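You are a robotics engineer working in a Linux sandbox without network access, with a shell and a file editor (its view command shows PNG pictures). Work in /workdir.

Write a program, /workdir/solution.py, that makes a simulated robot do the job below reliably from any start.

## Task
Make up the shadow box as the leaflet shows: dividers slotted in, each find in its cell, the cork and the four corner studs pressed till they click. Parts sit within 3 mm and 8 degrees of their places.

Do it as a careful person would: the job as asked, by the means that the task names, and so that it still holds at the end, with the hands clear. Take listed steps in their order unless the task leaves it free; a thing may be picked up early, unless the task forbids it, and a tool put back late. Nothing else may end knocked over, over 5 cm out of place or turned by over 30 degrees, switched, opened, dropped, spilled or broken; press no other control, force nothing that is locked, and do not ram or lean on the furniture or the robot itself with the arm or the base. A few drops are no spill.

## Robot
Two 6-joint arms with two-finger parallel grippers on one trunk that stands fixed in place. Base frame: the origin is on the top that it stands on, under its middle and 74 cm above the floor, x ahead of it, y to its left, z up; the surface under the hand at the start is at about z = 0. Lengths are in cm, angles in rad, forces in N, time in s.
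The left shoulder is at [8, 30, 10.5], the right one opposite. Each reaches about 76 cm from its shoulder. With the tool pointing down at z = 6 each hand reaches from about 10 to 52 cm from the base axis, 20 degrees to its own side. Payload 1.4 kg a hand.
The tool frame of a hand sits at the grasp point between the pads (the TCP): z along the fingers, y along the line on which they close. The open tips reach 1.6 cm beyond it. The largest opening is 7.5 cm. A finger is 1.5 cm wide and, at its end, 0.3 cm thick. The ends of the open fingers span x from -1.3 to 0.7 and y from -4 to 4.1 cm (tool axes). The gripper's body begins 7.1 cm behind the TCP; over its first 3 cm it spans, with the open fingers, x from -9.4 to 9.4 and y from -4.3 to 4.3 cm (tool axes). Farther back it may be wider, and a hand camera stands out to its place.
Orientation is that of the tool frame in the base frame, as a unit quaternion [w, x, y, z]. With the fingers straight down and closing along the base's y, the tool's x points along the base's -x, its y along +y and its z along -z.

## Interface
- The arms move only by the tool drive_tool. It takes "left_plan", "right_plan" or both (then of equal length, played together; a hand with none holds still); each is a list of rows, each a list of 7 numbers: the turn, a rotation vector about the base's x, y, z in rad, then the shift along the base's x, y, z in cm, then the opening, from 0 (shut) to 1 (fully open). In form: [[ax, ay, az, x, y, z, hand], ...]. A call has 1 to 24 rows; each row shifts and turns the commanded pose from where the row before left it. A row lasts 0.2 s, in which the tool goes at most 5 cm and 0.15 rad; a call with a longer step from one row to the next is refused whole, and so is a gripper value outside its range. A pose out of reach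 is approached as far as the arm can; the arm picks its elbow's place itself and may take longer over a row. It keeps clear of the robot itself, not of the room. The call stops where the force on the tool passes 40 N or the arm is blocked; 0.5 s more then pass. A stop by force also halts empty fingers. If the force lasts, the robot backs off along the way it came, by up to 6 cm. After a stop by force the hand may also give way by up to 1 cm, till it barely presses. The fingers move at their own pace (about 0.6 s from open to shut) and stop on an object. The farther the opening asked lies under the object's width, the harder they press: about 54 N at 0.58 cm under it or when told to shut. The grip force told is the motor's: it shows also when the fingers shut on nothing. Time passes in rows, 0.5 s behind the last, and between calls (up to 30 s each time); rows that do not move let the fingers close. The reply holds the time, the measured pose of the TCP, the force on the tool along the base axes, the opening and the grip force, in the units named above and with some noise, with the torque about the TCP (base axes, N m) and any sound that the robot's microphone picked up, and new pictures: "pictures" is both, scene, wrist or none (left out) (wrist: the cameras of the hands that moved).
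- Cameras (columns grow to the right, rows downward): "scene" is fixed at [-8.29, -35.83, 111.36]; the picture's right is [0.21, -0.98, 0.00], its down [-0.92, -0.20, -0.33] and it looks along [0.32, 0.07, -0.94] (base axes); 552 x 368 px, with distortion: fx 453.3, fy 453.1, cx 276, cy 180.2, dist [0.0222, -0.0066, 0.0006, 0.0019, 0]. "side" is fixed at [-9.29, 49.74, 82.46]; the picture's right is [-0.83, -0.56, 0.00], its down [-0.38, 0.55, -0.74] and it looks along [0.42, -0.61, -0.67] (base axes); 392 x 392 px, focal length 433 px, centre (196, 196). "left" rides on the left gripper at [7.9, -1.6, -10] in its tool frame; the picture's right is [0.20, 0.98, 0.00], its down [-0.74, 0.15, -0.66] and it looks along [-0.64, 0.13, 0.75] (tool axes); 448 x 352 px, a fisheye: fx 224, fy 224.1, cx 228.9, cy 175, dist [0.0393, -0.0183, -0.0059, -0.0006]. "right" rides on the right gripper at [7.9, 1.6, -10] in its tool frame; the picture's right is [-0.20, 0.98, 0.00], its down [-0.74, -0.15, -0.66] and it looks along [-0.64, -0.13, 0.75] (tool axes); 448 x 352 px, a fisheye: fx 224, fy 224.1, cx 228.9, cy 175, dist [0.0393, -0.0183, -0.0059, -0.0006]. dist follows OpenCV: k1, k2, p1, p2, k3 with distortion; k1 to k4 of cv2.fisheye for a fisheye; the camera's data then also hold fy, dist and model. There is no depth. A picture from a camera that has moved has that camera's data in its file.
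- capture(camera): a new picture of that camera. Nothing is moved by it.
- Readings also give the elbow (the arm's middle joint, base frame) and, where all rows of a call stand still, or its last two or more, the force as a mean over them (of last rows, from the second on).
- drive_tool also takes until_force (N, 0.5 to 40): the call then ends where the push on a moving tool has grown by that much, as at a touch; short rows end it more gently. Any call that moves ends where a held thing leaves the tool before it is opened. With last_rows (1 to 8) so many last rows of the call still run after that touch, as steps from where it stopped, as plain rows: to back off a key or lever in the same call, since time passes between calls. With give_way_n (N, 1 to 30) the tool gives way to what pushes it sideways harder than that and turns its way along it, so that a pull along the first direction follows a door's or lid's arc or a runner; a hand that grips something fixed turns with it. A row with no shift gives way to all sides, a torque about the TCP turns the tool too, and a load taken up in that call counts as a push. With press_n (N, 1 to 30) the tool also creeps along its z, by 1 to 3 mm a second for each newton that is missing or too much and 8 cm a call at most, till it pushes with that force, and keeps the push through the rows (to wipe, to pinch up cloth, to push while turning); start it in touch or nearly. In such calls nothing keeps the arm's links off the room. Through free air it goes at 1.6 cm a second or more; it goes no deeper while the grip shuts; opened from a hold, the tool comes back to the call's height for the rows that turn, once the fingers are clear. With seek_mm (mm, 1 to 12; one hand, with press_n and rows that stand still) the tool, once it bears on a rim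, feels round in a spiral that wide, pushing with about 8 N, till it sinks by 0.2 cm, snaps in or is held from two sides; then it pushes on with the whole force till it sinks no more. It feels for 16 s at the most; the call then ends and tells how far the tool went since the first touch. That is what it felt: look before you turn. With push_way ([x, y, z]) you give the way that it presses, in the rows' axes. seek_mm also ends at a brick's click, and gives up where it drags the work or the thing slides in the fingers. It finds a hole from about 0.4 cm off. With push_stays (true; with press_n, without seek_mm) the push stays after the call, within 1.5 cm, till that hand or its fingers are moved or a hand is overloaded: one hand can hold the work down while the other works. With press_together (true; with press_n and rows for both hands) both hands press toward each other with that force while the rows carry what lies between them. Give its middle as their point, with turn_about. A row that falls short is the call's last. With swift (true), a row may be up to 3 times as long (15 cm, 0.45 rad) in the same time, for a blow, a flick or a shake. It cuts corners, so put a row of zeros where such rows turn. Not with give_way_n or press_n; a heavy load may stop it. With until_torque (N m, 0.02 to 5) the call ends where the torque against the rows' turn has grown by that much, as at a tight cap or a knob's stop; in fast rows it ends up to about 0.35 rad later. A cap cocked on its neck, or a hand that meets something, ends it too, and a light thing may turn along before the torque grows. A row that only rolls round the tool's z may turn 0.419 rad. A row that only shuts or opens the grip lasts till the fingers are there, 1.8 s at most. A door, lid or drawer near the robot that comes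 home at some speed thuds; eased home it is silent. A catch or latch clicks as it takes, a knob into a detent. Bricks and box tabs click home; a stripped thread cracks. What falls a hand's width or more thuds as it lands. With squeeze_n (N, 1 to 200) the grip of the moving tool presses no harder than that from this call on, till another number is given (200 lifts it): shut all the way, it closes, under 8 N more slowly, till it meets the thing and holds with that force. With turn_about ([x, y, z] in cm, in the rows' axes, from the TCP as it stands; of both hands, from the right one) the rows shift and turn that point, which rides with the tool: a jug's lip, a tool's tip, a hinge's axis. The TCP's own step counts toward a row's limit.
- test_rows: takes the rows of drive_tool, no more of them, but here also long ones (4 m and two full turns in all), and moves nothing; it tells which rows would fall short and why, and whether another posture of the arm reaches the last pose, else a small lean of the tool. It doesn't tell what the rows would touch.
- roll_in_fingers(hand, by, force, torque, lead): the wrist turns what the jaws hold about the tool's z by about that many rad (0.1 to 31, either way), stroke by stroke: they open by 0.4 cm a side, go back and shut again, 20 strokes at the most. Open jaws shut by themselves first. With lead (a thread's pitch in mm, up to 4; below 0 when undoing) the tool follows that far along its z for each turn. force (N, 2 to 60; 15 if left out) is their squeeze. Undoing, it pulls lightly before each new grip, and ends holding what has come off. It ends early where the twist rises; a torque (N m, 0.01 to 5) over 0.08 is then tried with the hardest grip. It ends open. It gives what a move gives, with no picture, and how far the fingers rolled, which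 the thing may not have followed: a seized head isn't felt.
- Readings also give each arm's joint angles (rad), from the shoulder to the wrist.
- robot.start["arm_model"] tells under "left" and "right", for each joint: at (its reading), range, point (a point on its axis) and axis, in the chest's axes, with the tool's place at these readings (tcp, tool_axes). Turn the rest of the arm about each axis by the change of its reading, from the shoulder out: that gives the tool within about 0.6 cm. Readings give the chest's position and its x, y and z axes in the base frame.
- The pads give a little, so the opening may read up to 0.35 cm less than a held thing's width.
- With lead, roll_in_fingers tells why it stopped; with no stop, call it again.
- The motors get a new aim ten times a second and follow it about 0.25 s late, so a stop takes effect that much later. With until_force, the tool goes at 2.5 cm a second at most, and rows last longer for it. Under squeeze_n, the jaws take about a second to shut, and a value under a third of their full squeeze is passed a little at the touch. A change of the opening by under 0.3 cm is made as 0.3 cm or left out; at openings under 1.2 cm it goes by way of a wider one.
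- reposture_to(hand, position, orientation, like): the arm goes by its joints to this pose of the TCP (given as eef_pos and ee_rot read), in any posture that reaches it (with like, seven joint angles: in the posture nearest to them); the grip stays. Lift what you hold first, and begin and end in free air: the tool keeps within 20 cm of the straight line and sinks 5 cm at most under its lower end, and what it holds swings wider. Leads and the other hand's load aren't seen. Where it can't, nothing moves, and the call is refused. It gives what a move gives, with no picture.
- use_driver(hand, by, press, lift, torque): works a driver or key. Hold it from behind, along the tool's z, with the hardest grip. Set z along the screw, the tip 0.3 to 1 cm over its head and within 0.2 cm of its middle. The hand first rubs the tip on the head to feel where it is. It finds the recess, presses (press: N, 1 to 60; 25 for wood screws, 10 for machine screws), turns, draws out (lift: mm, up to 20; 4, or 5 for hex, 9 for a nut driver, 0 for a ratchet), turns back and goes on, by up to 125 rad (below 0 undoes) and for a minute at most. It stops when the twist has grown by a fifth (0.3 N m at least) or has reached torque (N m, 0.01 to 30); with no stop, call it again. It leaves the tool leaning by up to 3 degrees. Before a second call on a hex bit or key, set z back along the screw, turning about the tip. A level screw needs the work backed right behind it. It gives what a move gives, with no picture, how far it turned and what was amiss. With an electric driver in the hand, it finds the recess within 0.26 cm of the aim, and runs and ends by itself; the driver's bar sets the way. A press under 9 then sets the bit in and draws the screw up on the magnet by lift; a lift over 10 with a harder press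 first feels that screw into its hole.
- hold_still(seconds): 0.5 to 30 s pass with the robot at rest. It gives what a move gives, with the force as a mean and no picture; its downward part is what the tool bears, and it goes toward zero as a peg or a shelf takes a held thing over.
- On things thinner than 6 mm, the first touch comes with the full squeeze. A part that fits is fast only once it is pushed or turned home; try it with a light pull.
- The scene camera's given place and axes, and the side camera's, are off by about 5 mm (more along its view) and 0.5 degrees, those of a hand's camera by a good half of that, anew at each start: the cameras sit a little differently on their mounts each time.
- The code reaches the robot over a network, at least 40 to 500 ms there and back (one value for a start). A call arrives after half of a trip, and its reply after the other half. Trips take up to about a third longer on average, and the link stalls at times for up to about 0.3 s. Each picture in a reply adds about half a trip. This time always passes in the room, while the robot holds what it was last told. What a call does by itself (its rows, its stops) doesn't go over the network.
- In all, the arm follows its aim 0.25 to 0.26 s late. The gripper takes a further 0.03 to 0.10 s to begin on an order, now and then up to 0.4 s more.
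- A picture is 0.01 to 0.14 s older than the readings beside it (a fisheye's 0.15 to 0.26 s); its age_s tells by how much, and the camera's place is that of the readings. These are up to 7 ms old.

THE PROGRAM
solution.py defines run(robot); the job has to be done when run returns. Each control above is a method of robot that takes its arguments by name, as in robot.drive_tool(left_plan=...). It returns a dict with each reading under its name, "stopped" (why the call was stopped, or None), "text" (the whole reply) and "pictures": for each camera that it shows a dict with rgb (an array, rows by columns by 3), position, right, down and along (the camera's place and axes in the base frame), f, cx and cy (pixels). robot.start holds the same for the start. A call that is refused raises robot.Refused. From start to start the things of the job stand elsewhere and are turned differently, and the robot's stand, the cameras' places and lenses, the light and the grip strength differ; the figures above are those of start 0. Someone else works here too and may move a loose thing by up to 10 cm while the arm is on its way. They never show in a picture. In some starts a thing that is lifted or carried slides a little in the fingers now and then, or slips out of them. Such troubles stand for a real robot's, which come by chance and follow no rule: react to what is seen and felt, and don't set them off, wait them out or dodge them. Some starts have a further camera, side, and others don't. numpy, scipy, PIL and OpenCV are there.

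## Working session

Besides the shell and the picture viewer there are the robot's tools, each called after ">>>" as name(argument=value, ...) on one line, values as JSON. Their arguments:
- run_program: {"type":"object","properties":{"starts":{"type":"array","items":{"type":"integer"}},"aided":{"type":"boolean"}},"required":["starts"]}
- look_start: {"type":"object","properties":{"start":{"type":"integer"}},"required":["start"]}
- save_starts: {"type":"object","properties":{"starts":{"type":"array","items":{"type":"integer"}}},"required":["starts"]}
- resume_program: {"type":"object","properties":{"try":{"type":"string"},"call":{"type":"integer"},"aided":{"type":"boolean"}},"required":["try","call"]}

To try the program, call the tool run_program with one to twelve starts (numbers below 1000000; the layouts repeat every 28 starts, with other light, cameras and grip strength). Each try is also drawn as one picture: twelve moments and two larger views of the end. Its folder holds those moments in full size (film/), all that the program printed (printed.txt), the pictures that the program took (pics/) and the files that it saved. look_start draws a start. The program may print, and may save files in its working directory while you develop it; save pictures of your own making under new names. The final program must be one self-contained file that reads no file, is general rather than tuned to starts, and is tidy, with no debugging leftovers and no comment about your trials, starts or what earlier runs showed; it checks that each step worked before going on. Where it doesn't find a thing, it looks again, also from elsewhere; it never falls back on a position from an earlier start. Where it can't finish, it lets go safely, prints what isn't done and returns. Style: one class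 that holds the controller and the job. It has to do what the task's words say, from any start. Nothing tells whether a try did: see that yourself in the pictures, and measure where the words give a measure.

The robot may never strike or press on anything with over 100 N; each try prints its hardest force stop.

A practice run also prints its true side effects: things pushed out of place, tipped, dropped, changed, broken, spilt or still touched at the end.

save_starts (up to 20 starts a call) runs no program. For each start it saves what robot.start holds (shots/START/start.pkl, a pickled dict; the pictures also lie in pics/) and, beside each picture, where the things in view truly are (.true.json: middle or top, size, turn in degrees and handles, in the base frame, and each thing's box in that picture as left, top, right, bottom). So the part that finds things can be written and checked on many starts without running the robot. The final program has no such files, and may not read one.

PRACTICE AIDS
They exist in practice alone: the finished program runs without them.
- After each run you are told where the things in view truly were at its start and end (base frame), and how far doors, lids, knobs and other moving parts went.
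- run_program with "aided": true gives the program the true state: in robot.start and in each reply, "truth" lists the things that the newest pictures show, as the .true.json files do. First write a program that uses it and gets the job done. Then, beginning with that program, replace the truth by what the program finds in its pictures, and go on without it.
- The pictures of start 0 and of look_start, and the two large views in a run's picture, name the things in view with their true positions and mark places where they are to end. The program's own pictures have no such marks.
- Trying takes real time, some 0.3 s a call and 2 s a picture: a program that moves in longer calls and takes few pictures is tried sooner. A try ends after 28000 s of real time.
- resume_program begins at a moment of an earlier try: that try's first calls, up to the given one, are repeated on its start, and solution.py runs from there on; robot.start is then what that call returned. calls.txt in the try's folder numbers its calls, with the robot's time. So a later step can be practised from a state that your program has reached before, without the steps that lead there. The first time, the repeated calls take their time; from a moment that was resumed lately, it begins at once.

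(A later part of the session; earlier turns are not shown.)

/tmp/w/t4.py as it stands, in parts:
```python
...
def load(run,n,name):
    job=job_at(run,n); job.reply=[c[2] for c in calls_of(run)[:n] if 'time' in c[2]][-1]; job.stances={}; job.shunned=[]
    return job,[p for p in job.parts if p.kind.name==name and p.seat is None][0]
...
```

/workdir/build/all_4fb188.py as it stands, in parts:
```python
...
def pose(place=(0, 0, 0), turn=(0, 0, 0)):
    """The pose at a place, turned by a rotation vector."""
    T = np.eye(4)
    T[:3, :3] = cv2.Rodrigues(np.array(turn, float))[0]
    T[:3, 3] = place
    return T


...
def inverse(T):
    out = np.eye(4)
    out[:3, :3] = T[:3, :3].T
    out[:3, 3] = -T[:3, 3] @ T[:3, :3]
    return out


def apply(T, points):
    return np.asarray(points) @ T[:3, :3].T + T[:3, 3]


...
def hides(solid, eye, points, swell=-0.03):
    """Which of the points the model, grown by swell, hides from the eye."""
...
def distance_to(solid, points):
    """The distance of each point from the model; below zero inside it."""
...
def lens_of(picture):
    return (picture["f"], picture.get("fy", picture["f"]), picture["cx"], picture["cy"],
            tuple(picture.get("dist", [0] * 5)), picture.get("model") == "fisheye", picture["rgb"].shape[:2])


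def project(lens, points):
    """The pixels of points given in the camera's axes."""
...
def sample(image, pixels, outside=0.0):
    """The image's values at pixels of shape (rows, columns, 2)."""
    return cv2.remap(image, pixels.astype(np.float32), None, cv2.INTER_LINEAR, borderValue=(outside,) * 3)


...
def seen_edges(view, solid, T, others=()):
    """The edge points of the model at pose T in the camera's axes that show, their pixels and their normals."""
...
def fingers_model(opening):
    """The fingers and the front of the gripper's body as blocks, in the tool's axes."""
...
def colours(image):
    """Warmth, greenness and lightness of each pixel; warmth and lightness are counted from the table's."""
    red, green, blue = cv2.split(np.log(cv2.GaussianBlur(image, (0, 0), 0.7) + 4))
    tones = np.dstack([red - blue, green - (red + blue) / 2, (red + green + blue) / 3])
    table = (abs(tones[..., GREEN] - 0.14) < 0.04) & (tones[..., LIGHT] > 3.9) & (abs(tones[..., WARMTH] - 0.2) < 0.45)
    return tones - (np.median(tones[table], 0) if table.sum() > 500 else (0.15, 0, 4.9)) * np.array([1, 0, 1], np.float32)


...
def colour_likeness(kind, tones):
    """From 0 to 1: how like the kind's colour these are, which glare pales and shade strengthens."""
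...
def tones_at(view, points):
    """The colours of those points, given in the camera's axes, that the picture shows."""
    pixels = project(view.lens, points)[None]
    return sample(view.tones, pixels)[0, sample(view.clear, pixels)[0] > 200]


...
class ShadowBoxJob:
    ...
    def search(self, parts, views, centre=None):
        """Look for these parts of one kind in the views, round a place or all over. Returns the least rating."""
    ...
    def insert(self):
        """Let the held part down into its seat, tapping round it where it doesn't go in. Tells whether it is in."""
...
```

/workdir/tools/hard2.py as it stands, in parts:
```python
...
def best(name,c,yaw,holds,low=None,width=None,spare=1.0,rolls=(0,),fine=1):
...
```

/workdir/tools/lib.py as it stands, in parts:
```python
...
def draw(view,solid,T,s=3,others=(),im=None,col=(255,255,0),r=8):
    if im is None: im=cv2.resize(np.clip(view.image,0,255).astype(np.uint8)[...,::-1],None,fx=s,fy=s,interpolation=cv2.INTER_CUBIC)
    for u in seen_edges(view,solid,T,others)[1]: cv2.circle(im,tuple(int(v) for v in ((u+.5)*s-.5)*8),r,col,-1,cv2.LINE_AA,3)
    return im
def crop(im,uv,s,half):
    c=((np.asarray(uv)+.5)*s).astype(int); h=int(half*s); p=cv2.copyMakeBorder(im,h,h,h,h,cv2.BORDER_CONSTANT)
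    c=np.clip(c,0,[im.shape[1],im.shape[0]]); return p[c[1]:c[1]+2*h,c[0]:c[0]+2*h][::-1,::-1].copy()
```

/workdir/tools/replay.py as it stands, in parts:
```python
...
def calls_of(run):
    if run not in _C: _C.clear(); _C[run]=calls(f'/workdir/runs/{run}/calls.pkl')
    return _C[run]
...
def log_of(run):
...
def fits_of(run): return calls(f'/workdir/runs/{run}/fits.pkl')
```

```bash
cd /workdir; sed -n 1,95p src/f_search.py; sed -n 138,227p src/e_things.py
```

```text
# ------------------------------------------------------------------------------------ finding things

WARMTH, GREEN, LIGHT = range(3)
GRID = np.stack(np.meshgrid(np.arange(-25.0, 86), np.arange(-90.0, 91), indexing="ij"), -1)


def colours(image):
    """Warmth, greenness and lightness of each pixel; warmth and lightness are counted from the table's."""
    red, green, blue = cv2.split(np.log(cv2.GaussianBlur(image, (0, 0), 0.7) + 4))
    tones = np.dstack([red - blue, green - (red + blue) / 2, (red + green + blue) / 3])
    table = (abs(tones[..., GREEN] - 0.14) < 0.04) & (tones[..., LIGHT] > 3.9) & (abs(tones[..., WARMTH] - 0.2) < 0.45)
    return tones - (np.median(tones[table], 0) if table.sum() > 500 else (0.15, 0, 4.9)) * np.array([1, 0, 1], np.float32)


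def table_likeness(tones):
    """From -1 on other things to 1 on the green table."""
    return np.clip(np.minimum((tones[..., GREEN] - 0.085) / 0.025, (0.3 - abs(tones[..., WARMTH])) / 0.08), -1, 1)


def top_view(views, measure, z, grid=GRID, steepest=0.25):
    """A measure of the pixels' colours, laid on the level plane at height z and averaged over the views."""
    total, weights = np.zeros(grid.shape[:2]), np.zeros(grid.shape[:2])
    for view in views:
        points = np.dstack([grid, np.full(grid.shape[:2], z)])
        local = apply(inverse(view.camera), points)
        pixels = project(view.lens, local)
        slope = (view.camera[2, 3] - z) / norm(local, axis=2)
        weight = (sample(view.clear, pixels) > 200) * (slope > steepest) * slope ** 2
        total += weight * measure(sample(view.tones, pixels))
        weights += weight
    return total / (weights + 0.03)


def best_matches(layers, yaws, allowed=True, grid=GRID, count=1):
    """The flat poses at which a pattern scores highest, the best first.

    A layer is (top view, points, weight); its score is the weight times the view's mean under the points.
    """
    spacing = grid[1, 0, 0] - grid[0, 0, 0]
    half = int(max(norm(points, axis=1).max() for _, points, _ in layers) / spacing) + 1
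    best, best_yaw = np.full(grid.shape[:2], -9, np.float32), np.zeros(grid.shape[:2])
    for yaw in yaws:
        score = 0
        for picture, points, weight in layers:
            kernel = np.zeros((2 * half + 1,) * 2, np.float32)
            cells = np.round(points @ flat_pose(0, 0, yaw)[:2, :2].T / spacing).astype(int) + half
            np.add.at(kernel, tuple(cells.T), weight / len(points))
            score = score + cv2.filter2D(picture.astype(np.float32), -1, kernel, borderType=cv2.BORDER_CONSTANT)
        better = allowed & (score > best)
        best[better], best_yaw[better] = score[better], yaw
    peaks = np.argwhere((best >= cv2.dilate(best, np.ones((9, 9), np.uint8))) & (best > -9))
    return [flat_pose(*grid[i, j], best_yaw[i, j]) for i, j in peaks[np.argsort(-best[tuple(peaks.T)])[:count]]]


def ring(a, b, margins):
    return np.vstack([rectangle(0, 0, a + margin, b + margin, 0, 1)[:, :2] for margin in margins])


def find_leaflet(views):
    """The leaflet's foot: a leaning sheet that hides the table, with table in front of it and beside it."""
    across = np.arange(-LEAFLET_WIDTH + 0.7, LEAFLET_WIDTH, 1.4)
    beside = np.array([side * (LEAFLET_WIDTH + gap) for side in (-1, 1) for gap in (0.7, 1.7, 2.7)])
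    front = np.array([(x, y) for x in (-0.7, -1.7, -2.7) for y in across])
    layers = [(top_view(views, table_likeness, 0), front, 2.0)]
    for z in (0.8, 2.5, 6, 11, 17):
        picture, x = top_view(views, table_likeness, z, steepest=0.1), z * np.tan(LEAFLET_LEAN)
        inside = np.r_[across, across[:2], across[-2:]]
        layers += [(picture, np.c_[0 * inside + x, inside], -1.0), (picture, np.c_[0 * beside + x, beside], 0.4)]
    return best_matches(layers, np.arange(-75, 76, 3) * DEG, norm(GRID, axis=2) > 20)[0]


def find_box(views, allowed=True):
    """The box up to a half turn: a dark rim round light cells, with table all round it."""
    cells = np.array([np.add(cell(column, row), (i, j)) for column in range(4) for row in (-1, 1)
                      for i in (-1.5, 0, 1.5) for j in (-1.5, 0, 1.5)])
    light = top_view(views, lambda tones: np.clip(tones[..., LIGHT] + 0.25, -0.4, 0.4), 2)
    low, high = (top_view(views, table_likeness, z) for z in (0, RIM))
    around, rim = ring(BOX_LENGTH, BOX_WIDTH, (0.6, 1.6)), ring(BOX_LENGTH, BOX_WIDTH, (-0.6,))
    layers = [(low, around, 1.0), (high, around, 1.0), (low, rim, -1.0), (high, rim, -1.0), (high, cells, -0.5),
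              (light, cells, 2.0), (light, rim, -2.0)]
    return best_matches(layers, np.arange(0, 180, 4) * DEG, allowed)[0]


def find_rack(views, allowed):
    """The dividers' rack: a dark brown plate with table all round it."""
    plate = np.array([(x, y) for x in np.arange(-5, 5.1) for y in np.arange(-8, 8.1)])
    table = top_view(views, table_likeness, PLATE)
    brown = top_view(views, lambda tones: np.clip(tones[..., WARMTH] * 5, 0, 1), PLATE)
    layers = [(table, plate, -1.0), (brown, plate, 1.0), (table, ring(RACK_WIDTH, RACK_LENGTH, (0.7, 1.7)), 2.0)]
    return best_matches(layers, np.arange(0, 180, 3) * DEG, allowed)[0]


def colour_likeness(kind, tones):
    """From 0 to 1: how like the kind's colour these are, which glare pales and shade strengthens."""
    scale = (0.12, 0.04) + 0.07 * abs(kind.colours.mean(0))

def kind_of(name, solid, colours, goals, entry, band, holds, period=0.0, pressed=False, play=0.1, bright=False):
    """A kind of part.

    Its colour, as (warmth, greenness), lies between a pale and a strong one; a bright part is lighter than the table.
    Its goals are its bottom's poses in the box. It meets what takes it at the height entry, where it may be off by play.
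    The fingers take it by the band between two heights, at one of its holds (width, x, y, the tool's yaw).
    Its period is the least turn that leaves it as it was; a round part has none.
    Racked parts are the dividers. Only sight tells whether a part is in a shallow seat.
    """
    width = holds[0][0]
    height = sum(solid.dome[1:]) if solid.dome else solid.lines[:, 2].max()
    steps = np.arange(-90, 91) * 0.15
    plane = np.stack(np.meshgrid(steps, steps[70:111], [0]), -1).reshape(-1, 3)
    tall = (0, 0, 0, 0, -9, 9)
    gap = distance_to(model(solid.cones + tall, solid.blocks + tall), plane)
    spins = [flat_pose(0, 0, turn) for turn in np.arange(0, 2 * np.pi - 0.01, period or 15 * DEG)]
    return Record(name=name, solid=solid, colours=np.array(colours), goals=goals, entry=entry, band=band, holds=holds, period=period,
                  spins=spins, pressed=pressed, play=play, bright=bright, racked=width < 1, shallow=entry - goals[0][2, 3] < 0.3,
                  height=height, radius=norm(plane[gap < 0.1], axis=1).max(), face=plane[gap < -min(0.3, 0.35 * width)] + (0, 0, height),
                  around=plane[(gap > 0.35) & (gap < 0.8), :2])


def in_cell(column, row, z):
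    return [flat_pose(*cell(column, row), 0, z)]


def across(width, teeth=np.inf):
    """The one hold of a round part; on a cog it puts two teeth against each finger."""
    return [(width, 0, 0, 2 * np.pi * 0.2 / teeth + np.pi / 2)]


WOOD = (0.4, 0.07), (0.6, 0.09)
KINDS = [  # in the leaflet's order
    kind_of("long divider", divider_model(12.13, (-6, 0, 6), True), WOOD, [flat_pose(0, 0, 0, FLOOR)], RIM, (1.3, 2.55),
            [(0.4, -4.2, 0, 0), (0.4, 1.6, 0, 0)], np.pi, play=0.05),
    kind_of("short divider", divider_model(6.41, (0,), False), WOOD, [flat_pose(x, 0, np.pi / 2, FLOOR) for x in (-6, 0, 6)],
            RIM, (1.3, 2.55), [(0.4, -2.2, 0, 0), (0.4, 1.6, 0, 0)], np.pi, play=0.05),
    kind_of("bottle", BOTTLE, ((-0.35, -0.07), (-1.3, -0.11)), in_cell(2, 1, FLOOR), 1.29, (1.0, 2.0), across(2.0), play=0.05),
    kind_of("teal spool", SPOOL, ((-0.7, 0.34), (-1.05, 0.51)), in_cell(3, -1, FLOOR), 2.52, (1.5, 2.8), across(2.35)),
    kind_of("red spool", SPOOL, ((0.8, -0.37), (1.25, -0.54)), in_cell(0, 1, FLOOR), 2.52, (1.5, 2.8), across(2.35)),
    kind_of("cork", CORK, ((0.62, 0.12), (0.8, 0.12)), in_cell(2, 1, FLOOR + 2.6), FLOOR + 3.1, (0.7, 1.4), across(1.6), pressed=True),
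    kind_of("large bead", disc_model(1.46), ((0.5, -0.02), (1.5, 0.11)), in_cell(0, -1, 2.13), 4.1, (0.1, 0.8), across(3.0)),
    kind_of("large cog", cog_model(14, 1.66, 0.18), ((0.5, 0.14), (1.0, 0.29)), in_cell(3, 1, 2.13), 4.1, (0.1, 0.8),
            across(3.35, 14), 2 * np.pi / 14),
    kind_of("small bead", disc_model(1.0), ((0.0, 0.28), (0.12, 0.55)), in_cell(0, -1, 2.93), 4.1, (0.15, 0.8), across(2.1)),
    kind_of("small cog", cog_model(10, 1.12, 0.16), ((-0.08, 0.01), (0.0, 0.02)), in_cell(3, 1, 2.93), 4.1, (0.15, 0.8),
            across(2.25, 10), 2 * np.pi / 10, bright=True),
    kind_of("thimble", THIMBLE, ((-0.08, 0.02), (0.06, 0.04)), in_cell(2, -1, 1.56), 2.96, (0.3, 1.1), across(1.75)),
    kind_of("domino", domino_model(), ((-0.07, 0.02), (0.18, 0.04)), in_cell(1, -1, 2.2), 2.42, (0.35, 0.9),
            [(2.2, 0, 0, np.pi / 2), (4.4, 0, 0, 0)], np.pi, bright=True),
    kind_of("mask", mask_model(), ((0.05, 0.01), (0.24, 0.02)), in_cell(1, 1, 2.31), 2.78, (0.1, 0.9),
            [(3.1, 0, -0.37, -np.pi / 2), (3.1, 0, -0.37, np.pi / 2), (4.5, 0, 0, 0), (4.5, 0, 0, np.pi)], 2 * np.pi),
    kind_of("corner stud", STUD, ((0.5, 0.17), (1.35, 0.38)), [flat_pose(*pin, 0, RIM) for pin in CORNER_PINS], 3.7, (0.15, 0.6),
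            across(1.25), pressed=True)]
LEANS = np.array([0, 10, -10, 20, -20, 30, -30, 38, -38, 45]) * DEG
CELL_POINTS = np.array([(x, y, 2) for x in np.linspace(-12, 12, 7) for y in (-6, 0, 6)])
PAD = np.array([(x, 0, z) for z in np.arange(TIP, -1.3, -0.05) for x in np.arange(0.63, -3, -0.05)
                if x > np.interp(z, (-1.25, TIP), (-3.0, -0.5))])


def hold_pose(kind, hold, lean, aside=0.0):
    """The tool's pose in a part's axes: the fingers' lowest corner at the foot of its band, the pads' middle aside from the hold."""
    T = tool_pose((0, 0, 0), 0, lean)
    pad = apply(T, PAD)
    lift = kind.band[0] - pad[:, 2].min()
    touching = pad[pad[:, 2] + lift < min(kind.band[1], kind.band[0] + 0.8)]
    return flat_pose(*hold[1:]) @ shifted(T, (aside - touching[:, 0].mean(), 0, lift))


def grips_of(kind):
    """All ways to grip a part, the handiest first; each has a width, a price and the tool's pose in the part's axes."""
    grips = [Record(width=hold[0], pose=hold_pose(kind, hold, lean, aside),
                    price=4 * lean ** 2 + 4 * abs(aside) + 1.5 * (hold[0] > kind.holds[0][0]))
             for hold in kind.holds for lean in LEANS for aside in ((0,) if kind.racked or lean > 0.55 else (0, 0.55, -0.55))]
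    return sorted(grips, key=lambda grip: grip.price)


GRIPS = {kind.name: grips_of(kind) for kind in KINDS}
LEAFLET_WIDTH, LEAFLET_HEIGHT, LEAFLET_LEAN = 21.0, 28.0, 30 * DEG  # half the width; the height along its slope


def leaflet_gap(points):
    """The distance of points from the leaflet and its stand; its foot lies along y and it leans toward x."""
    x, y, z = points.T
    sin, cos = np.sin(LEAFLET_LEAN), np.cos(LEAFLET_LEAN)
    gaps = np.stack([np.maximum(z * sin - x * cos, x - 22), abs(y) - LEAFLET_WIDTH, z - LEAFLET_HEIGHT * cos])
    return norm(np.maximum(gaps, 0), axis=0) + np.minimum(gaps.max(0), 0)
```

```bash
cd /workdir; cat src/c_models.py; cat tools/slidtest.py; grep -n "STUD\b\|^CORK\|^RIM\|CORNER_PINS" src/e_things.py | head
```

```text
# --------------------------------------------------------------------------------------- solid models
# A model is a union of upright cones (x, y, bottom radius, top radius, bottom, top) and blocks
# (x, y, half length, half width, bottom, top), with sampled lines (point, direction) for its other edges.

def line(a, b, spacing=0.4):
    a, b = np.array(a, float), np.array(b, float)
    count = max(1, round(norm(b - a) / spacing))
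    along = (np.arange(count)[:, None] + 0.5) / count
    return np.c_[a + (b - a) * along, np.tile((b - a) / norm(b - a), (count, 1))]


def outline(corners, z, spacing=0.4, closed=True):
    ends = zip(corners, [*corners[1:], corners[0]] if closed else corners[1:])
    return np.vstack([line((*a, z), (*b, z), spacing) for a, b in ends])


def rectangle(x, y, a, b, z, spacing=0.6):
    return outline([(x - a, y - b), (x + a, y - b), (x + a, y + b), (x - a, y + b)], z, spacing)


def circle(x, y, radius, z, spacing=0.3):
    angle = np.linspace(0, 2 * np.pi, max(8, round(2 * np.pi * radius / spacing)), endpoint=False)
    cos, sin = np.cos(angle), np.sin(angle)
    return np.c_[x + radius * cos, y + radius * sin, 0 * angle + z, -sin, cos, 0 * angle]


def block_edges(x, y, a, b, bottom, top, spacing=0.6):
    corners = [line((x + i * a, y + j * b, bottom), (x + i * a, y + j * b, top), spacing)
               for i in (-1, 1) for j in (-1, 1)]
    return np.vstack([rectangle(x, y, a, b, bottom, spacing), rectangle(x, y, a, b, top, spacing), *corners])


def model(cones=(), blocks=(), lines=(), drawn=False, dome=None, contents=()):
    """A solid; where it is drawn, its lines are light strokes rather than edges.

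    A dome is (radius, foot, height). The contents are (solid, pose) of things that ride on it and hide some of it.
    """
    cones, blocks = np.array(cones, float).reshape(-1, 6), np.array(blocks, float).reshape(-1, 6)
    reach = max(norm(abs(piece[:2]) + piece[2:4]) for piece in [np.zeros(6), *cones, *blocks])
    return Record(cones=cones, blocks=blocks, lines=np.vstack([np.empty((0, 6)), *lines]), drawn=drawn, dome=dome,
                  contents=contents, reach=reach)


def turned_model(cones, rings, dome=None):
    """A round solid from cones (bottom radius, top radius, bottom, top) and its sharp rings (radius, z)."""
    lines = [circle(0, 0, radius, z, min(0.22, radius / 5)) for radius, z in rings]
    return model([(0, 0, *cone) for cone in cones], lines=lines, dome=dome)


def edges_of(solid, eye):
    """The model's lines, the sides of its cones and the outline of its dome as seen from the eye."""
    found = [solid.lines]
    if solid.dome:
        radius, foot, height = solid.dome
        scale = np.array([radius, radius, height])
        sight = (eye - (0, 0, foot)) / scale
        across = np.cross(sight, (0, 0, 1)) + (1e-9, 0, 0)
        rim = circle(0, 0, 1, 0, 0.2).reshape(-1, 2, 3) @ pose_from_axes((0, 0, 0), [across, np.cross(sight, across), sight])[:3, :3].T
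        rim = (rim * scale).reshape(-1, 6) + (0, 0, foot, 0, 0, 0)
        found.append(rim[rim[:, 2] > foot])
    for x, y, low, high, bottom, top in solid.cones:
        away = eye[:2] - (x, y)
        touching = (low + (high - low) * (eye[2] - bottom) / (top - bottom)) / max(norm(away), 1e-6)
        if abs(touching) < 1:
            for angle in np.arctan2(away[1], away[0]) + np.array([-1, 1]) * np.arccos(touching):
                cos, sin = np.cos(angle), np.sin(angle)
                found.append(line((x + low * cos, y + low * sin, bottom), (x + high * cos, y + high * sin, top), 0.35))
    return np.vstack(found)


def hides(solid, eye, points, swell=-0.03):
    """Which of the points the model, grown by swell, hides from the eye."""
    sight = eye - points
    sight[np.abs(sight) < 1e-9] = 1e-9
    hidden = np.zeros(len(points), bool)
    if len(solid.blocks):
        x, y, a, b, bottom, top = solid.blocks.T
        ends = [(corner[None] - points[:, None]) / sight[:, None]
                for corner in (np.c_[x - a, y - b, bottom] - swell, np.c_[x + a, y + b, top] + swell)]
        hidden |= (np.maximum(np.minimum(*ends).max(2), 0) < np.minimum(np.maximum(*ends).min(2), 1)).any(1)
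    if len(solid.cones):
        x, y, low, high, bottom, top = solid.cones.T
        ends = [(z - points[:, 2:]) / sight[:, 2:] for z in (bottom - swell, top + swell)]
        first, last = np.maximum(np.minimum(*ends), 0), np.minimum(np.maximum(*ends), 1)
        dx, dy = points[:, :1] - x, points[:, 1:2] - y
        nearest = -(dx * sight[:, :1] + dy * sight[:, 1:2]) / (sight[:, :2] ** 2).sum(1, keepdims=True)
        for t in (first, last, np.clip(nearest, first, last)):
            radius = low + (high - low) * np.clip((points[:, 2:] + t * sight[:, 2:] - bottom) / (top - bottom), 0, 1)
            hidden |= ((first < last) & (np.hypot(dx + t * sight[:, :1], dy + t * sight[:, 1:2]) < radius + swell)).any(1)
    return hidden


def distance_to(solid, points):
    """The distance of each point from the model; below zero inside it."""
    gaps = []
    x, y, z = (points[:, i:i + 1] for i in range(3))
    if len(solid.blocks):
        cx, cy, a, b, bottom, top = solid.blocks.T
        gaps.append(np.stack([abs(x - cx) - a, abs(y - cy) - b, np.maximum(bottom - z, z - top)]))
    if len(solid.cones):
        cx, cy, low, high, bottom, top = solid.cones.T
        side = np.hypot(x - cx, y - cy) - np.maximum(low, high)
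        gaps.append(np.stack([side, np.minimum(side, 0), np.maximum(bottom - z, z - top)]))
    gaps = np.concatenate(gaps, 2)
    return (norm(np.maximum(gaps, 0), axis=0) + np.minimum(gaps.max(0), 0)).min(1)


# slidtest.py : pictures of the slide detections, with the pose before (red) and after (cyan)
from replay import *
EV=[('026_start86',178),('026_start86',289),('026_start89',341),('026_start93',164),('026_start93',173),('029_start112',54),('029_start112',131),('029_start113',210),('029_start114',214),('029_start114',535),('029_start117',163),('029_start121',148),('029_start121',150),('029_start132',514),('029_start139',187),('029_start139',315),('026_start108',405),('029_start124',549)]
ims=[]
for run,n in EV:
    job=job_at(run,n); F=[f for f in fits_of(run) if f[1]=='held']; i=[k for k,f in enumerate(F) if f[0]==n][0]
    v=view_at(job,run,n); kind=job.held.part.kind; after=F[i][4][0][1]
    closes=[m for m,f in snaps(run) if 'close' in f and m<n]
    before=F[i-1][4][0][1] if F[i-1][0]>closes[-1] else inverse(job.mount(job.held.hand))@job.held.pose
    job.held.pose=job.mount(job.held.hand)@before; R=[]
    job.match_held=lambda *a:(lambda r:(R.append(r),r)[1])(ShadowBoxJob.match_held(job,*a)); job.fit_held(v)
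    print(run[4:],n,kind.name,' | '.join('share %.2f n %d looks %.2f shift %.2f'%(r.share,r.count,looks_like(kind,Record(tones=v.tones,lens=v.lens,clear=v.clear*0+255),r.pose),r.shift) for r in R),'tilt %.2f'%norm(offset(before,inverse(job.mount(job.held.hand))@job.held.pose)[3:5]))
    v.clear[:]=255; s_=4; eye=inverse(job.mount(job.held.hand))
    im=draw(v,kind.solid,before,s_,col=(0,0,255),r=6); draw(v,kind.solid,eye@job.held.pose,s_,im=im,r=6); im=crop(im,project(v.lens,apply(eye,(0,0,1.4))),s_,36); cv2.putText(im,'%s %d'%(run[9:],n),(3,14),0,.5,(255,255,255),1); ims.append(im)
while len(ims)%6: ims.append(ims[0]*0)
cv2.imwrite('/workdir/v/a.png',np.vstack([np.hstack(ims[i:i+6]) for i in range(0,len(ims),6)]))
5:CORNER_PINS = [(i * 12.35, j * 6.65) for i, j in ((-1, -1), (-1, 1), (1, 1), (1, -1))]
37:    cones += [(*place, 0.17, 0.17, RIM, 3.7) for place in CORNER_PINS]
134:CORK = turned_model([(0.38, 0.6, 0, 0.4), (0.7, 0.78, 0.4, 1.4)], [(0.38, 0), (0.7, 0.4), (0.78, 1.4)])
136:STUD = turned_model([(0.62, 0.62, 0, 0.56)], [(0.62, 0)], dome=(0.62, 0.56, 0.42))
191:    kind_of("corner stud", STUD, ((0.5, 0.17), (1.35, 0.38)), [flat_pose(*pin, 0, RIM) for pin in CORNER_PINS], 3.7, (0.15, 0.6),
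```

```bash
cd /workdir; sed -n 92,150p src/f_search.py; ls runs/*/calls.pkl | wc -l; df -h /workdir | tail -1; grep -h "SLID" runs/0{29,3?}_*/log.txt | wc -l; python - <<'E'
import glob,re
for fn in sorted(glob.glob('/workdir/runs/0[23][0-9]_*/log.txt')):
    run=fn.split('/')[-2]
    if run<'027': continue
    kind=None; prev=False
    for l in open(fn):
        p=re.search(r'PLAN (.*) (left|right) lean',l)
        if p: kind=p.group(1); prev=False
        if 'held merit' in l:
            s='SLID' in l
            if s and not prev and kind in('corner stud','cork'): print(run,kind[:4],l.strip().split('[-0 -0')[0][:75])
            prev=s
E
```

```text
def colour_likeness(kind, tones):
    """From 0 to 1: how like the kind's colour these are, which glare pales and shade strengthens."""
    scale = (0.12, 0.04) + 0.07 * abs(kind.colours.mean(0))
    pale, strong = kind.colours / scale
    seen, way = tones[..., :LIGHT] / scale - pale, strong - pale
    miss = seen - np.clip(seen @ way / (way @ way), 0, 1)[..., None] * way
    return np.exp(-0.5 * (miss ** 2).sum(-1))


def tones_at(view, points):
    """The colours of those points, given in the camera's axes, that the picture shows."""
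    pixels = project(view.lens, points)[None]
    return sample(view.tones, pixels)[0, sample(view.clear, pixels)[0] > 200]


def looks_like(kind, view, T):
    """From 0 to 1: whether the top of a part at pose T in the camera's axes shows, and in the kind's colour."""
    tones = tones_at(view, apply(T, kind.face))
    if not len(tones):
        return 0.0
    return min(1.0, 1.6 * colour_likeness(kind, np.median(tones, 0)) ** 0.5) * min(1.0, 2.5 * len(tones) / len(kind.face))


def stands_on_table(kind, view, T, others):
    """From 0 to 1: whether the table shows round a part at pose T in the camera's axes."""
    points = apply(T, np.c_[kind.around, np.zeros(len(kind.around))])
    for solid, where in [(kind.solid, T), *others]:
        back = inverse(where)
        points = points[~hides(solid, back[:3, 3], apply(back, points), 0.2)]
    tones, top = (tones_at(view, some) if len(some) else some for some in (points, apply(T, kind.face)))
    if not (len(tones) and len(top)):
        return 0.8
    lighter = np.clip((np.median(top[:, LIGHT]) - np.median(tones[:, LIGHT]) + 0.3) / 0.4, 0.3, 1) if kind.bright else 1
    return lighter * min(1.0, 0.3 + 1.2 * np.mean(tones[:, GREEN] > 0.085) * np.mean(abs(tones[:, WARMTH]) < 0.35))


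def find_candidates(kind, views, grid, allowed, count):
    """Poses on the table or the rack where something of the kind's colour and outline seems to stand."""
    z = PLATE * kind.racked
    picture = top_view(views, lambda tones: colour_likeness(kind, tones), z + kind.height * 0.7, grid, 0.45)
    layers = [(picture, kind.face[:, :2], 1.0), (picture, kind.around, -0.8)]
    if not kind.racked:
        layers.append((top_view(views, table_likeness, 0, grid, 0.45), kind.around * (1 + 0.6 / kind.radius), 0.2))
    found = best_matches(layers, np.arange(0, np.pi, 0.45 / kind.radius if kind.radius > 2 else np.pi), allowed, grid, count)
    return [raised(where, z) for where in found]


def table_edge(views):
    """The convex outline of the table as far as it was seen, as rows of (normal, distance)."""
    seen = (top_view(views, table_likeness, 0, steepest=0.4) > 0.3).astype(np.uint8)
    seen = cv2.morphologyEx(seen, cv2.MORPH_OPEN, np.ones((5, 5), np.uint8))
    feet = [SHOULDER[hand][:2] + (x, y) for hand in HANDS for x in (-24, 10) for y in (-8, 8)]
    corners = cv2.convexHull(np.vstack([GRID[seen > 0], feet]).astype(np.float32))[:, 0]
    sides = np.roll(corners, -1, 0) - corners
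    normals = sides[:, ::-1] * (1, -1) / norm(sides, axis=1, keepdims=True)
    return np.c_[normals, (normals * corners).sum(1)]


146
/dev/vda        252G   20G   62G  25% /
169
029_start114 corn #535 t916  held merit 0.57 0.98 [-0.09 -0.00 0.21] [-58 100 0] SLID
029_start121 corn #485 t881  held merit 0.55 0.65 [-0.14 -0.00 0.02] [13 8 -0] SLID
029_start124 corn #549 t1130  held merit 0.98 0.99 [-0.14 -0.00 0.01] [4 7 -0] SLID
032_start161 cork #219 t453  held merit 0.52 0.71 [0.24 -0.02 0.35] [-12 -21 -0] SLID
032_start162 cork #238 t527  held merit 0.59 0.81 [0.18 0.01 -0.25] [30 30 -0] SLID miss [0.2
032_start173 corn #497 t910  held merit 0.77 0.82 [-0.04 -0.00 0.13] [3 -0 -0] SLID miss [-0.
033_start164 corn #495 t953  held merit 0.57 0.83 [0.14 0.00 -0.26] [0 -11 -0] SLID
033_start181 cork #331 t668  held merit 0.63 0.74 [-0.13 -0.00 0.08] [-29 -29 0] SLID miss [-
034_start206 corn #540 t998  held merit 0.53 0.96 [-0.19 -0.01 0.36] [6 6 -0] SLID
034_start209 corn #452 t880  held merit 0.50 0.79 [-0.53 0.00 -0.01] [-3 5 -0] SLID
035_start218 cork #262 t503  held merit 0.52 0.74 [-0.48 -0.02 -0.27] [-16 -13 -0] SLID miss 
035_start218 cork #273 t522  held merit 0.73 0.90 [0.54 0.01 0.15] [29 28 -0] SLID miss [0.46
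035_start222 cork #225 t453  held merit 0.56 0.64 [0.05 0.01 -0.03] [-0 39 0] SLID
036_start229 corn #488 t896  held merit 0.72 0.84 [0.08 -0.00 -0.18] [-4 0 -0] SLID miss [-0.
```

```bash
cd /workdir; cat > /tmp/w/heldset.py <<'E'
import sys; sys.path.insert(0,'/workdir/tools')
from replay import *
from multiprocessing import Pool
def one(run):
    out=[]
    try: F=[x for x in fits_of(run) if x[1]=='held']; L=log_of(run); C=calls_of(run)
    except Exception as e: return out
    kinds={n:k.name for n,t,k,h in L if t.startswith('held merit') and k}; plans=[n for n,t,k,h in L if t.startswith('close True')]
    texts={n:t for n,t,k,h in L if t.startswith('held merit')}
    for n,_,hand,gr,items in F:
        if kinds.get(n) in('corner stud','cork'):
            m=n
            while not C[m][2].get('pictures'): m-=1
            p=C[m][2]['pictures'].get(hand)
            if p: out.append(dict(run=run,n=n,kind=kinds[n],hand=hand,eye=gr[0],T=items[0][1],pic=p,grasp=max(x for x in plans if x<=n),text=texts[n]))
    return out
if __name__=='__main__':
    runs=[os.path.basename(d) for d in sorted(glob.glob('/workdir/runs/03[1-68]_*'))]+['029_start114','029_start121','029_start124']
    with Pool(2) as P: D=[x for o in P.imap(one,runs) for x in o]
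    pickle.dump(D,open('/tmp/w/heldset.pkl','wb')); print(len(D))
E
time python /tmp/w/heldset.py
```

```text
1239
real	0m8.847s
user	0m5.912s
sys	0m5.021s
```

```bash
cd /workdir; cat > /tmp/w/t43.py <<'E'
import sys; sys.path.insert(0,'/workdir/tools')
from replay import *
import json
D=pickle.load(open('/tmp/w/heldset.pkl','rb')); K={k.name:k for k in KINDS}
def mk(d):
    v=Record(image=d['pic']['rgb'].astype(np.float32),lens=lens_of(d['pic'])); v.tones=colours(v.image); v.clear=np.full(v.image.shape[:2],255,np.uint8); return v
def body(kind):
    g=np.stack(np.meshgrid(*[np.arange(-4,5)*.2]*2,np.arange(0.1,kind.height,.2)),-1).reshape(-1,3)
    return g[distance_to(kind.solid,g)<-.08]
B={n:body(K[n]) for n in('cork','corner stud')}
def cover(kind,v,T,eye):
    P=apply(T,B[kind.name]); back=inverse(eye); P=P[~hides(fingers_model(kind.holds[0][0]-.1),back[:3,3],apply(back,P),.1)]
    return colour_likeness(kind,tones_at(v,P)).mean() if len(P) else 0
xs=np.arange(-9,10)*.1
def prof(d):
    v=mk(d); k=K[d['kind']]; return np.array([cover(k,v,d['eye']@pose((x,0,0))@inverse(d['eye'])@d['T'],d['eye']) for x in xs])
if __name__=='__main__':
  for name in B:
    S=[d for d in D if d['kind']==name]; R=np.array([prof(d) for d in S]); best=xs[R.argmax(1)]
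    print(name,len(S),'at pose',np.percentile(R[:,9],[1,5,50,95]).round(2),'argmax',np.percentile(best,[0,1,5,50,95,99,100]).round(2))
    for j in(4,14): print('  ratio at %.1f'%xs[j],np.percentile(R[:,j]/(R[:,9]+1e-3),[5,50,95,99,100]).round(2))
    pickle.dump(R,open(f'/tmp/w/R{name[:4]}.pkl','wb'))
    if name!='cork':
        ims=[]
        for i in np.argsort(-R.max(1)/(R[:,9]+1e-3))[:16]:
            d=S[i]; v=mk(d); im=draw(v,K[name].solid,d['T'],5,r=6); c=project(v.lens,apply(d['eye'],(0,0,1.3))); im=crop(im,c,5,24)
            cv2.putText(im,'%s %d %.1f'%(d['run'][9:],d['n'],best[i]),(3,14),0,.5,(255,255,255),1); ims.append(im)
            L=colour_likeness(K[name],v.tones); ims.append(crop(cv2.resize(np.dstack([L*255]*3).astype(np.uint8),None,fx=5,fy=5),c,5,24))
        cv2.imwrite('/workdir/v/a.png',cv2.resize(np.vstack([np.hstack(ims[i:i+8]) for i in range(0,len(ims),8)]),None,fx=.7,fy=.7))
E
time python /tmp/w/t43.py
```

```text
cork 240 at pose [0.12 0.22 0.8  0.89] argmax [-0.9  -0.76 -0.4  -0.1   0.3   0.9   0.9 ]
  ratio at -0.5 [0.81 0.96 1.11 1.33 1.65]
  ratio at 0.5 [0.63 0.73 1.03 1.42 3.34]
corner stud 999 at pose [0.12 0.2  0.58 0.83] argmax [-0.9 -0.9 -0.8 -0.5  0.2  0.4  0.9]
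  ratio at -0.5 [0.87 1.14 2.23 3.2  5.33]
  ratio at 0.5 [0.54 0.74 1.45 2.46 5.78]
real	0m32.515s
user	0m30.720s
sys	0m1.892s
```

View /workdir/v/a.png

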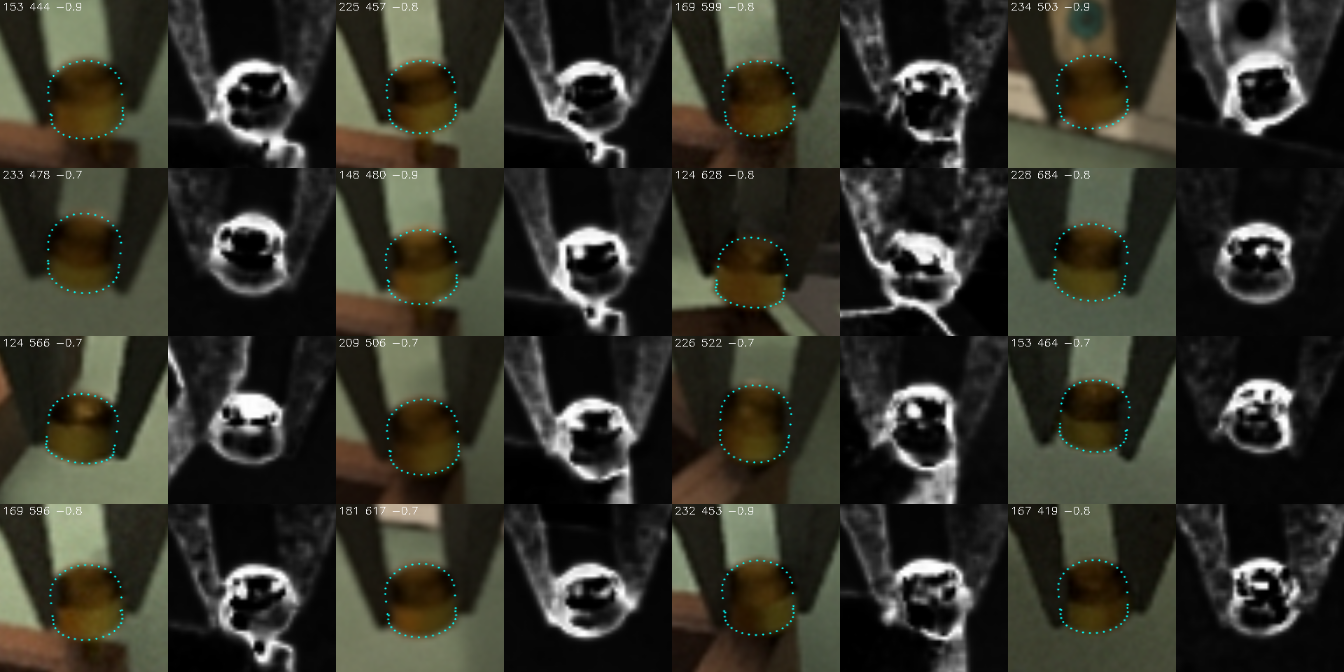

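```bash
cd /workdir; cat > /tmp/w/t44.py <<'E'
exec(open('/tmp/w/t43.py').read().split("if __name__")[0])
name='corner stud'; k=K[name]
def yellow(t): return np.clip((t[...,GREEN]+t[...,WARMTH]/2-0.35)/0.25,0,1)
g=np.stack(np.meshgrid(*[np.arange(-4,5)*.2]*2,np.arange(0.1,1,.2)),-1).reshape(-1,3)
def cover(v,T,eye):
    P,px,nm=seen_edges(v,k.solid,T); c=px.mean(0)
    inner=np.vstack([c+(px-c)*s for s in(.55,.8)]); outer=np.vstack([c+(px-c)*s for s in(1.2,1.45)])
    return yellow(sample(v.tones,inner[None])).mean()-yellow(sample(v.tones,outer[None])).mean()
S=[d for d in D if d['kind']==name]
def prof(d):
    v=mk(d); return np.array([cover(v,d['eye']@pose((x,0,0))@inverse(d['eye'])@d['T'],d['eye']) for x in xs])
R=np.array([prof(d) for d in S]); best=xs[R.argmax(1)]
print(name,len(S),'at pose',np.percentile(R[:,9],[0,1,5,50,95]).round(2),'argmax',np.percentile(best,[0,1,5,50,95,99,100]).round(2))
for j in(4,6,12,14): print('  ratio at %.1f'%xs[j],np.percentile(R[:,j]/(R[:,9]+1e-3),[5,50,95,99,100]).round(2))
ims=[]
for i in np.argsort(-R.max(1)/(R[:,9]+1e-3))[:16]:
    d=S[i]; v=mk(d); im=draw(v,K[name].solid,d['T'],5,r=6); c=project(v.lens,apply(d['eye'],(0,0,1.3))); im=crop(im,c,5,24)
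    cv2.putText(im,'%s %d %.1f'%(d['run'][9:],d['n'],best[i]),(3,18),0,.7,(255,255,255),1); ims.append(im)
    L=yellow(v.tones); ims.append(crop(cv2.resize(np.dstack([L*255]*3).astype(np.uint8),None,fx=5,fy=5),c,5,24))
cv2.imwrite('/workdir/v/a.png',cv2.resize(np.vstack([np.hstack(ims[i:i+8]) for i in range(0,len(ims),8)]),None,fx=.7,fy=.7))
E
time python /tmp/w/t44.py
```

```text
corner stud 999 at pose [0.47 0.76 0.83 0.94 1.  ] argmax [-0.3 -0.1  0.   0.1  0.2  0.2  0.5]
  ratio at -0.5 [0.27 0.33 0.43 0.52 1.56]
  ratio at -0.3 [0.58 0.64 0.72 0.78 1.85]
  ratio at 0.3 [0.59 0.72 0.98 1.05 1.55]
  ratio at 0.5 [0.28 0.4  0.77 0.87 1.85]
real	0m22.140s
user	0m19.233s
sys	0m3.051s
```

View /workdir/v/a.png

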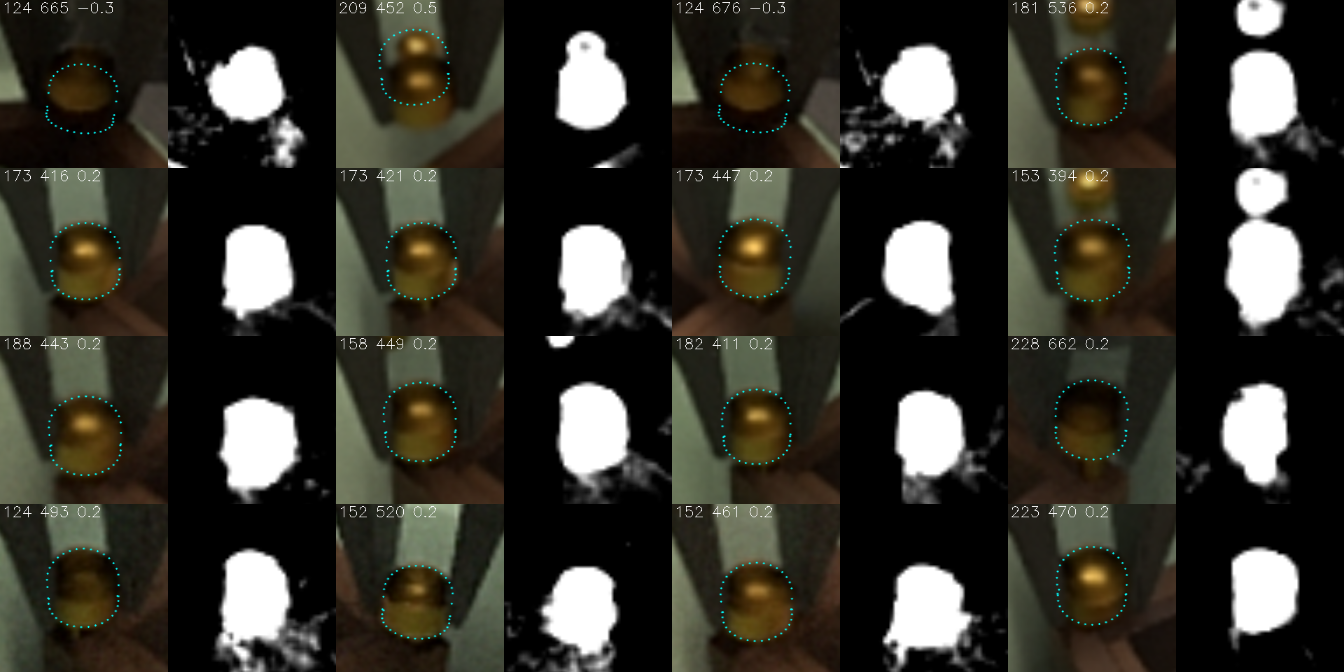

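```bash
cd /workdir; cat > /tmp/w/t45.py <<'E'
exec(open('/tmp/w/t43.py').read().split("if __name__")[0])
name='cork'; k=K[name]
def y1(t): return np.clip((t[...,GREEN]+t[...,WARMTH]/2-0.27)/0.17,0,1)
def y2(t): return colour_likeness(k,t)**.5
S=[d for d in D if d['kind']==name]
for yellow in(y1,y2):
    def cover(v,T,eye):
        P,px,nm=seen_edges(v,k.solid,T); h=cv2.convexHull(px.astype(np.float32))[:,0]; c=(h.min(0)+h.max(0))/2; px=h
        inner=np.vstack([c+(px-c)*s for s in(.55,.8)]); outer=np.vstack([c+(px-c)*s for s in(1.2,1.45)])
        return yellow(sample(v.tones,inner[None])).mean()-yellow(sample(v.tones,outer[None])).mean()
    def prof(d):
        v=mk(d); return np.array([cover(v,d['eye']@pose((x,0,0))@inverse(d['eye'])@d['T'],d['eye']) for x in xs])
    R=np.array([prof(d) for d in S]); best=xs[R.argmax(1)]
    print(name,len(S),'at pose',np.percentile(R[:,9],[0,1,5,50,95]).round(2),'argmax',np.percentile(best,[0,1,5,50,95,99,100]).round(2))
    for j in(4,6,12,14): print('  ratio at %.1f'%xs[j],np.percentile(R[:,j]/(R[:,9]+1e-3),[5,50,95,99,100]).round(2))
    print([(S[i]['run'][9:],S[i]['n'],round(best[i],1)) for i in np.argsort(-R.max(1)/(abs(R[:,9])+1e-3))[:8]])
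E
time python /tmp/w/t45.py
```

```text
cork 240 at pose [0.39 0.53 0.62 0.83 0.95] argmax [-0.2  -0.2  -0.1   0.1   0.2   0.42  0.7 ]
  ratio at -0.5 [0.38 0.55 0.8  0.87 0.94]
  ratio at -0.3 [0.64 0.73 0.94 0.97 1.  ]
  ratio at 0.3 [0.76 0.83 1.06 1.33 1.48]
  ratio at 0.5 [0.5  0.6  0.94 1.42 1.82]
[('218', 262, np.float64(0.7)), ('218', 267, np.float64(0.5)), ('218', 264, np.float64(0.5)), ('167', 197, np.float64(0.2)), ('162', 236, np.float64(0.2)), ('211', 246, np.float64(0.2)), ('218', 227, np.float64(0.2)), ('218', 259, np.float64(0.2))]
cork 240 at pose [-0.16 -0.09  0.01  0.68  0.83] argmax [-0.9  -0.66 -0.2   0.    0.5   0.86  0.9 ]
  ratio at -0.5 [ 0.17  0.6   0.96  4.45 20.06]
  ratio at -0.3 [ 0.27  0.77  0.98  2.83 14.85]
  ratio at 0.3 [0.37 0.8  1.26 2.42 5.35]
  ratio at 0.5 [ 0.26  0.6   1.08  6.84 12.53]
[('218', 262, np.float64(0.8)), ('114', 240, np.float64(-0.9)), ('218', 267, np.float64(0.5)), ('218', 259, np.float64(-0.4)), ('211', 246, np.float64(0.5)), ('170', 217, np.float64(0.5)), ('226', 218, np.float64(0.1)), ('231', 220, np.float64(0.1))]
real	0m9.653s
user	0m8.520s
sys	0m1.286s
```

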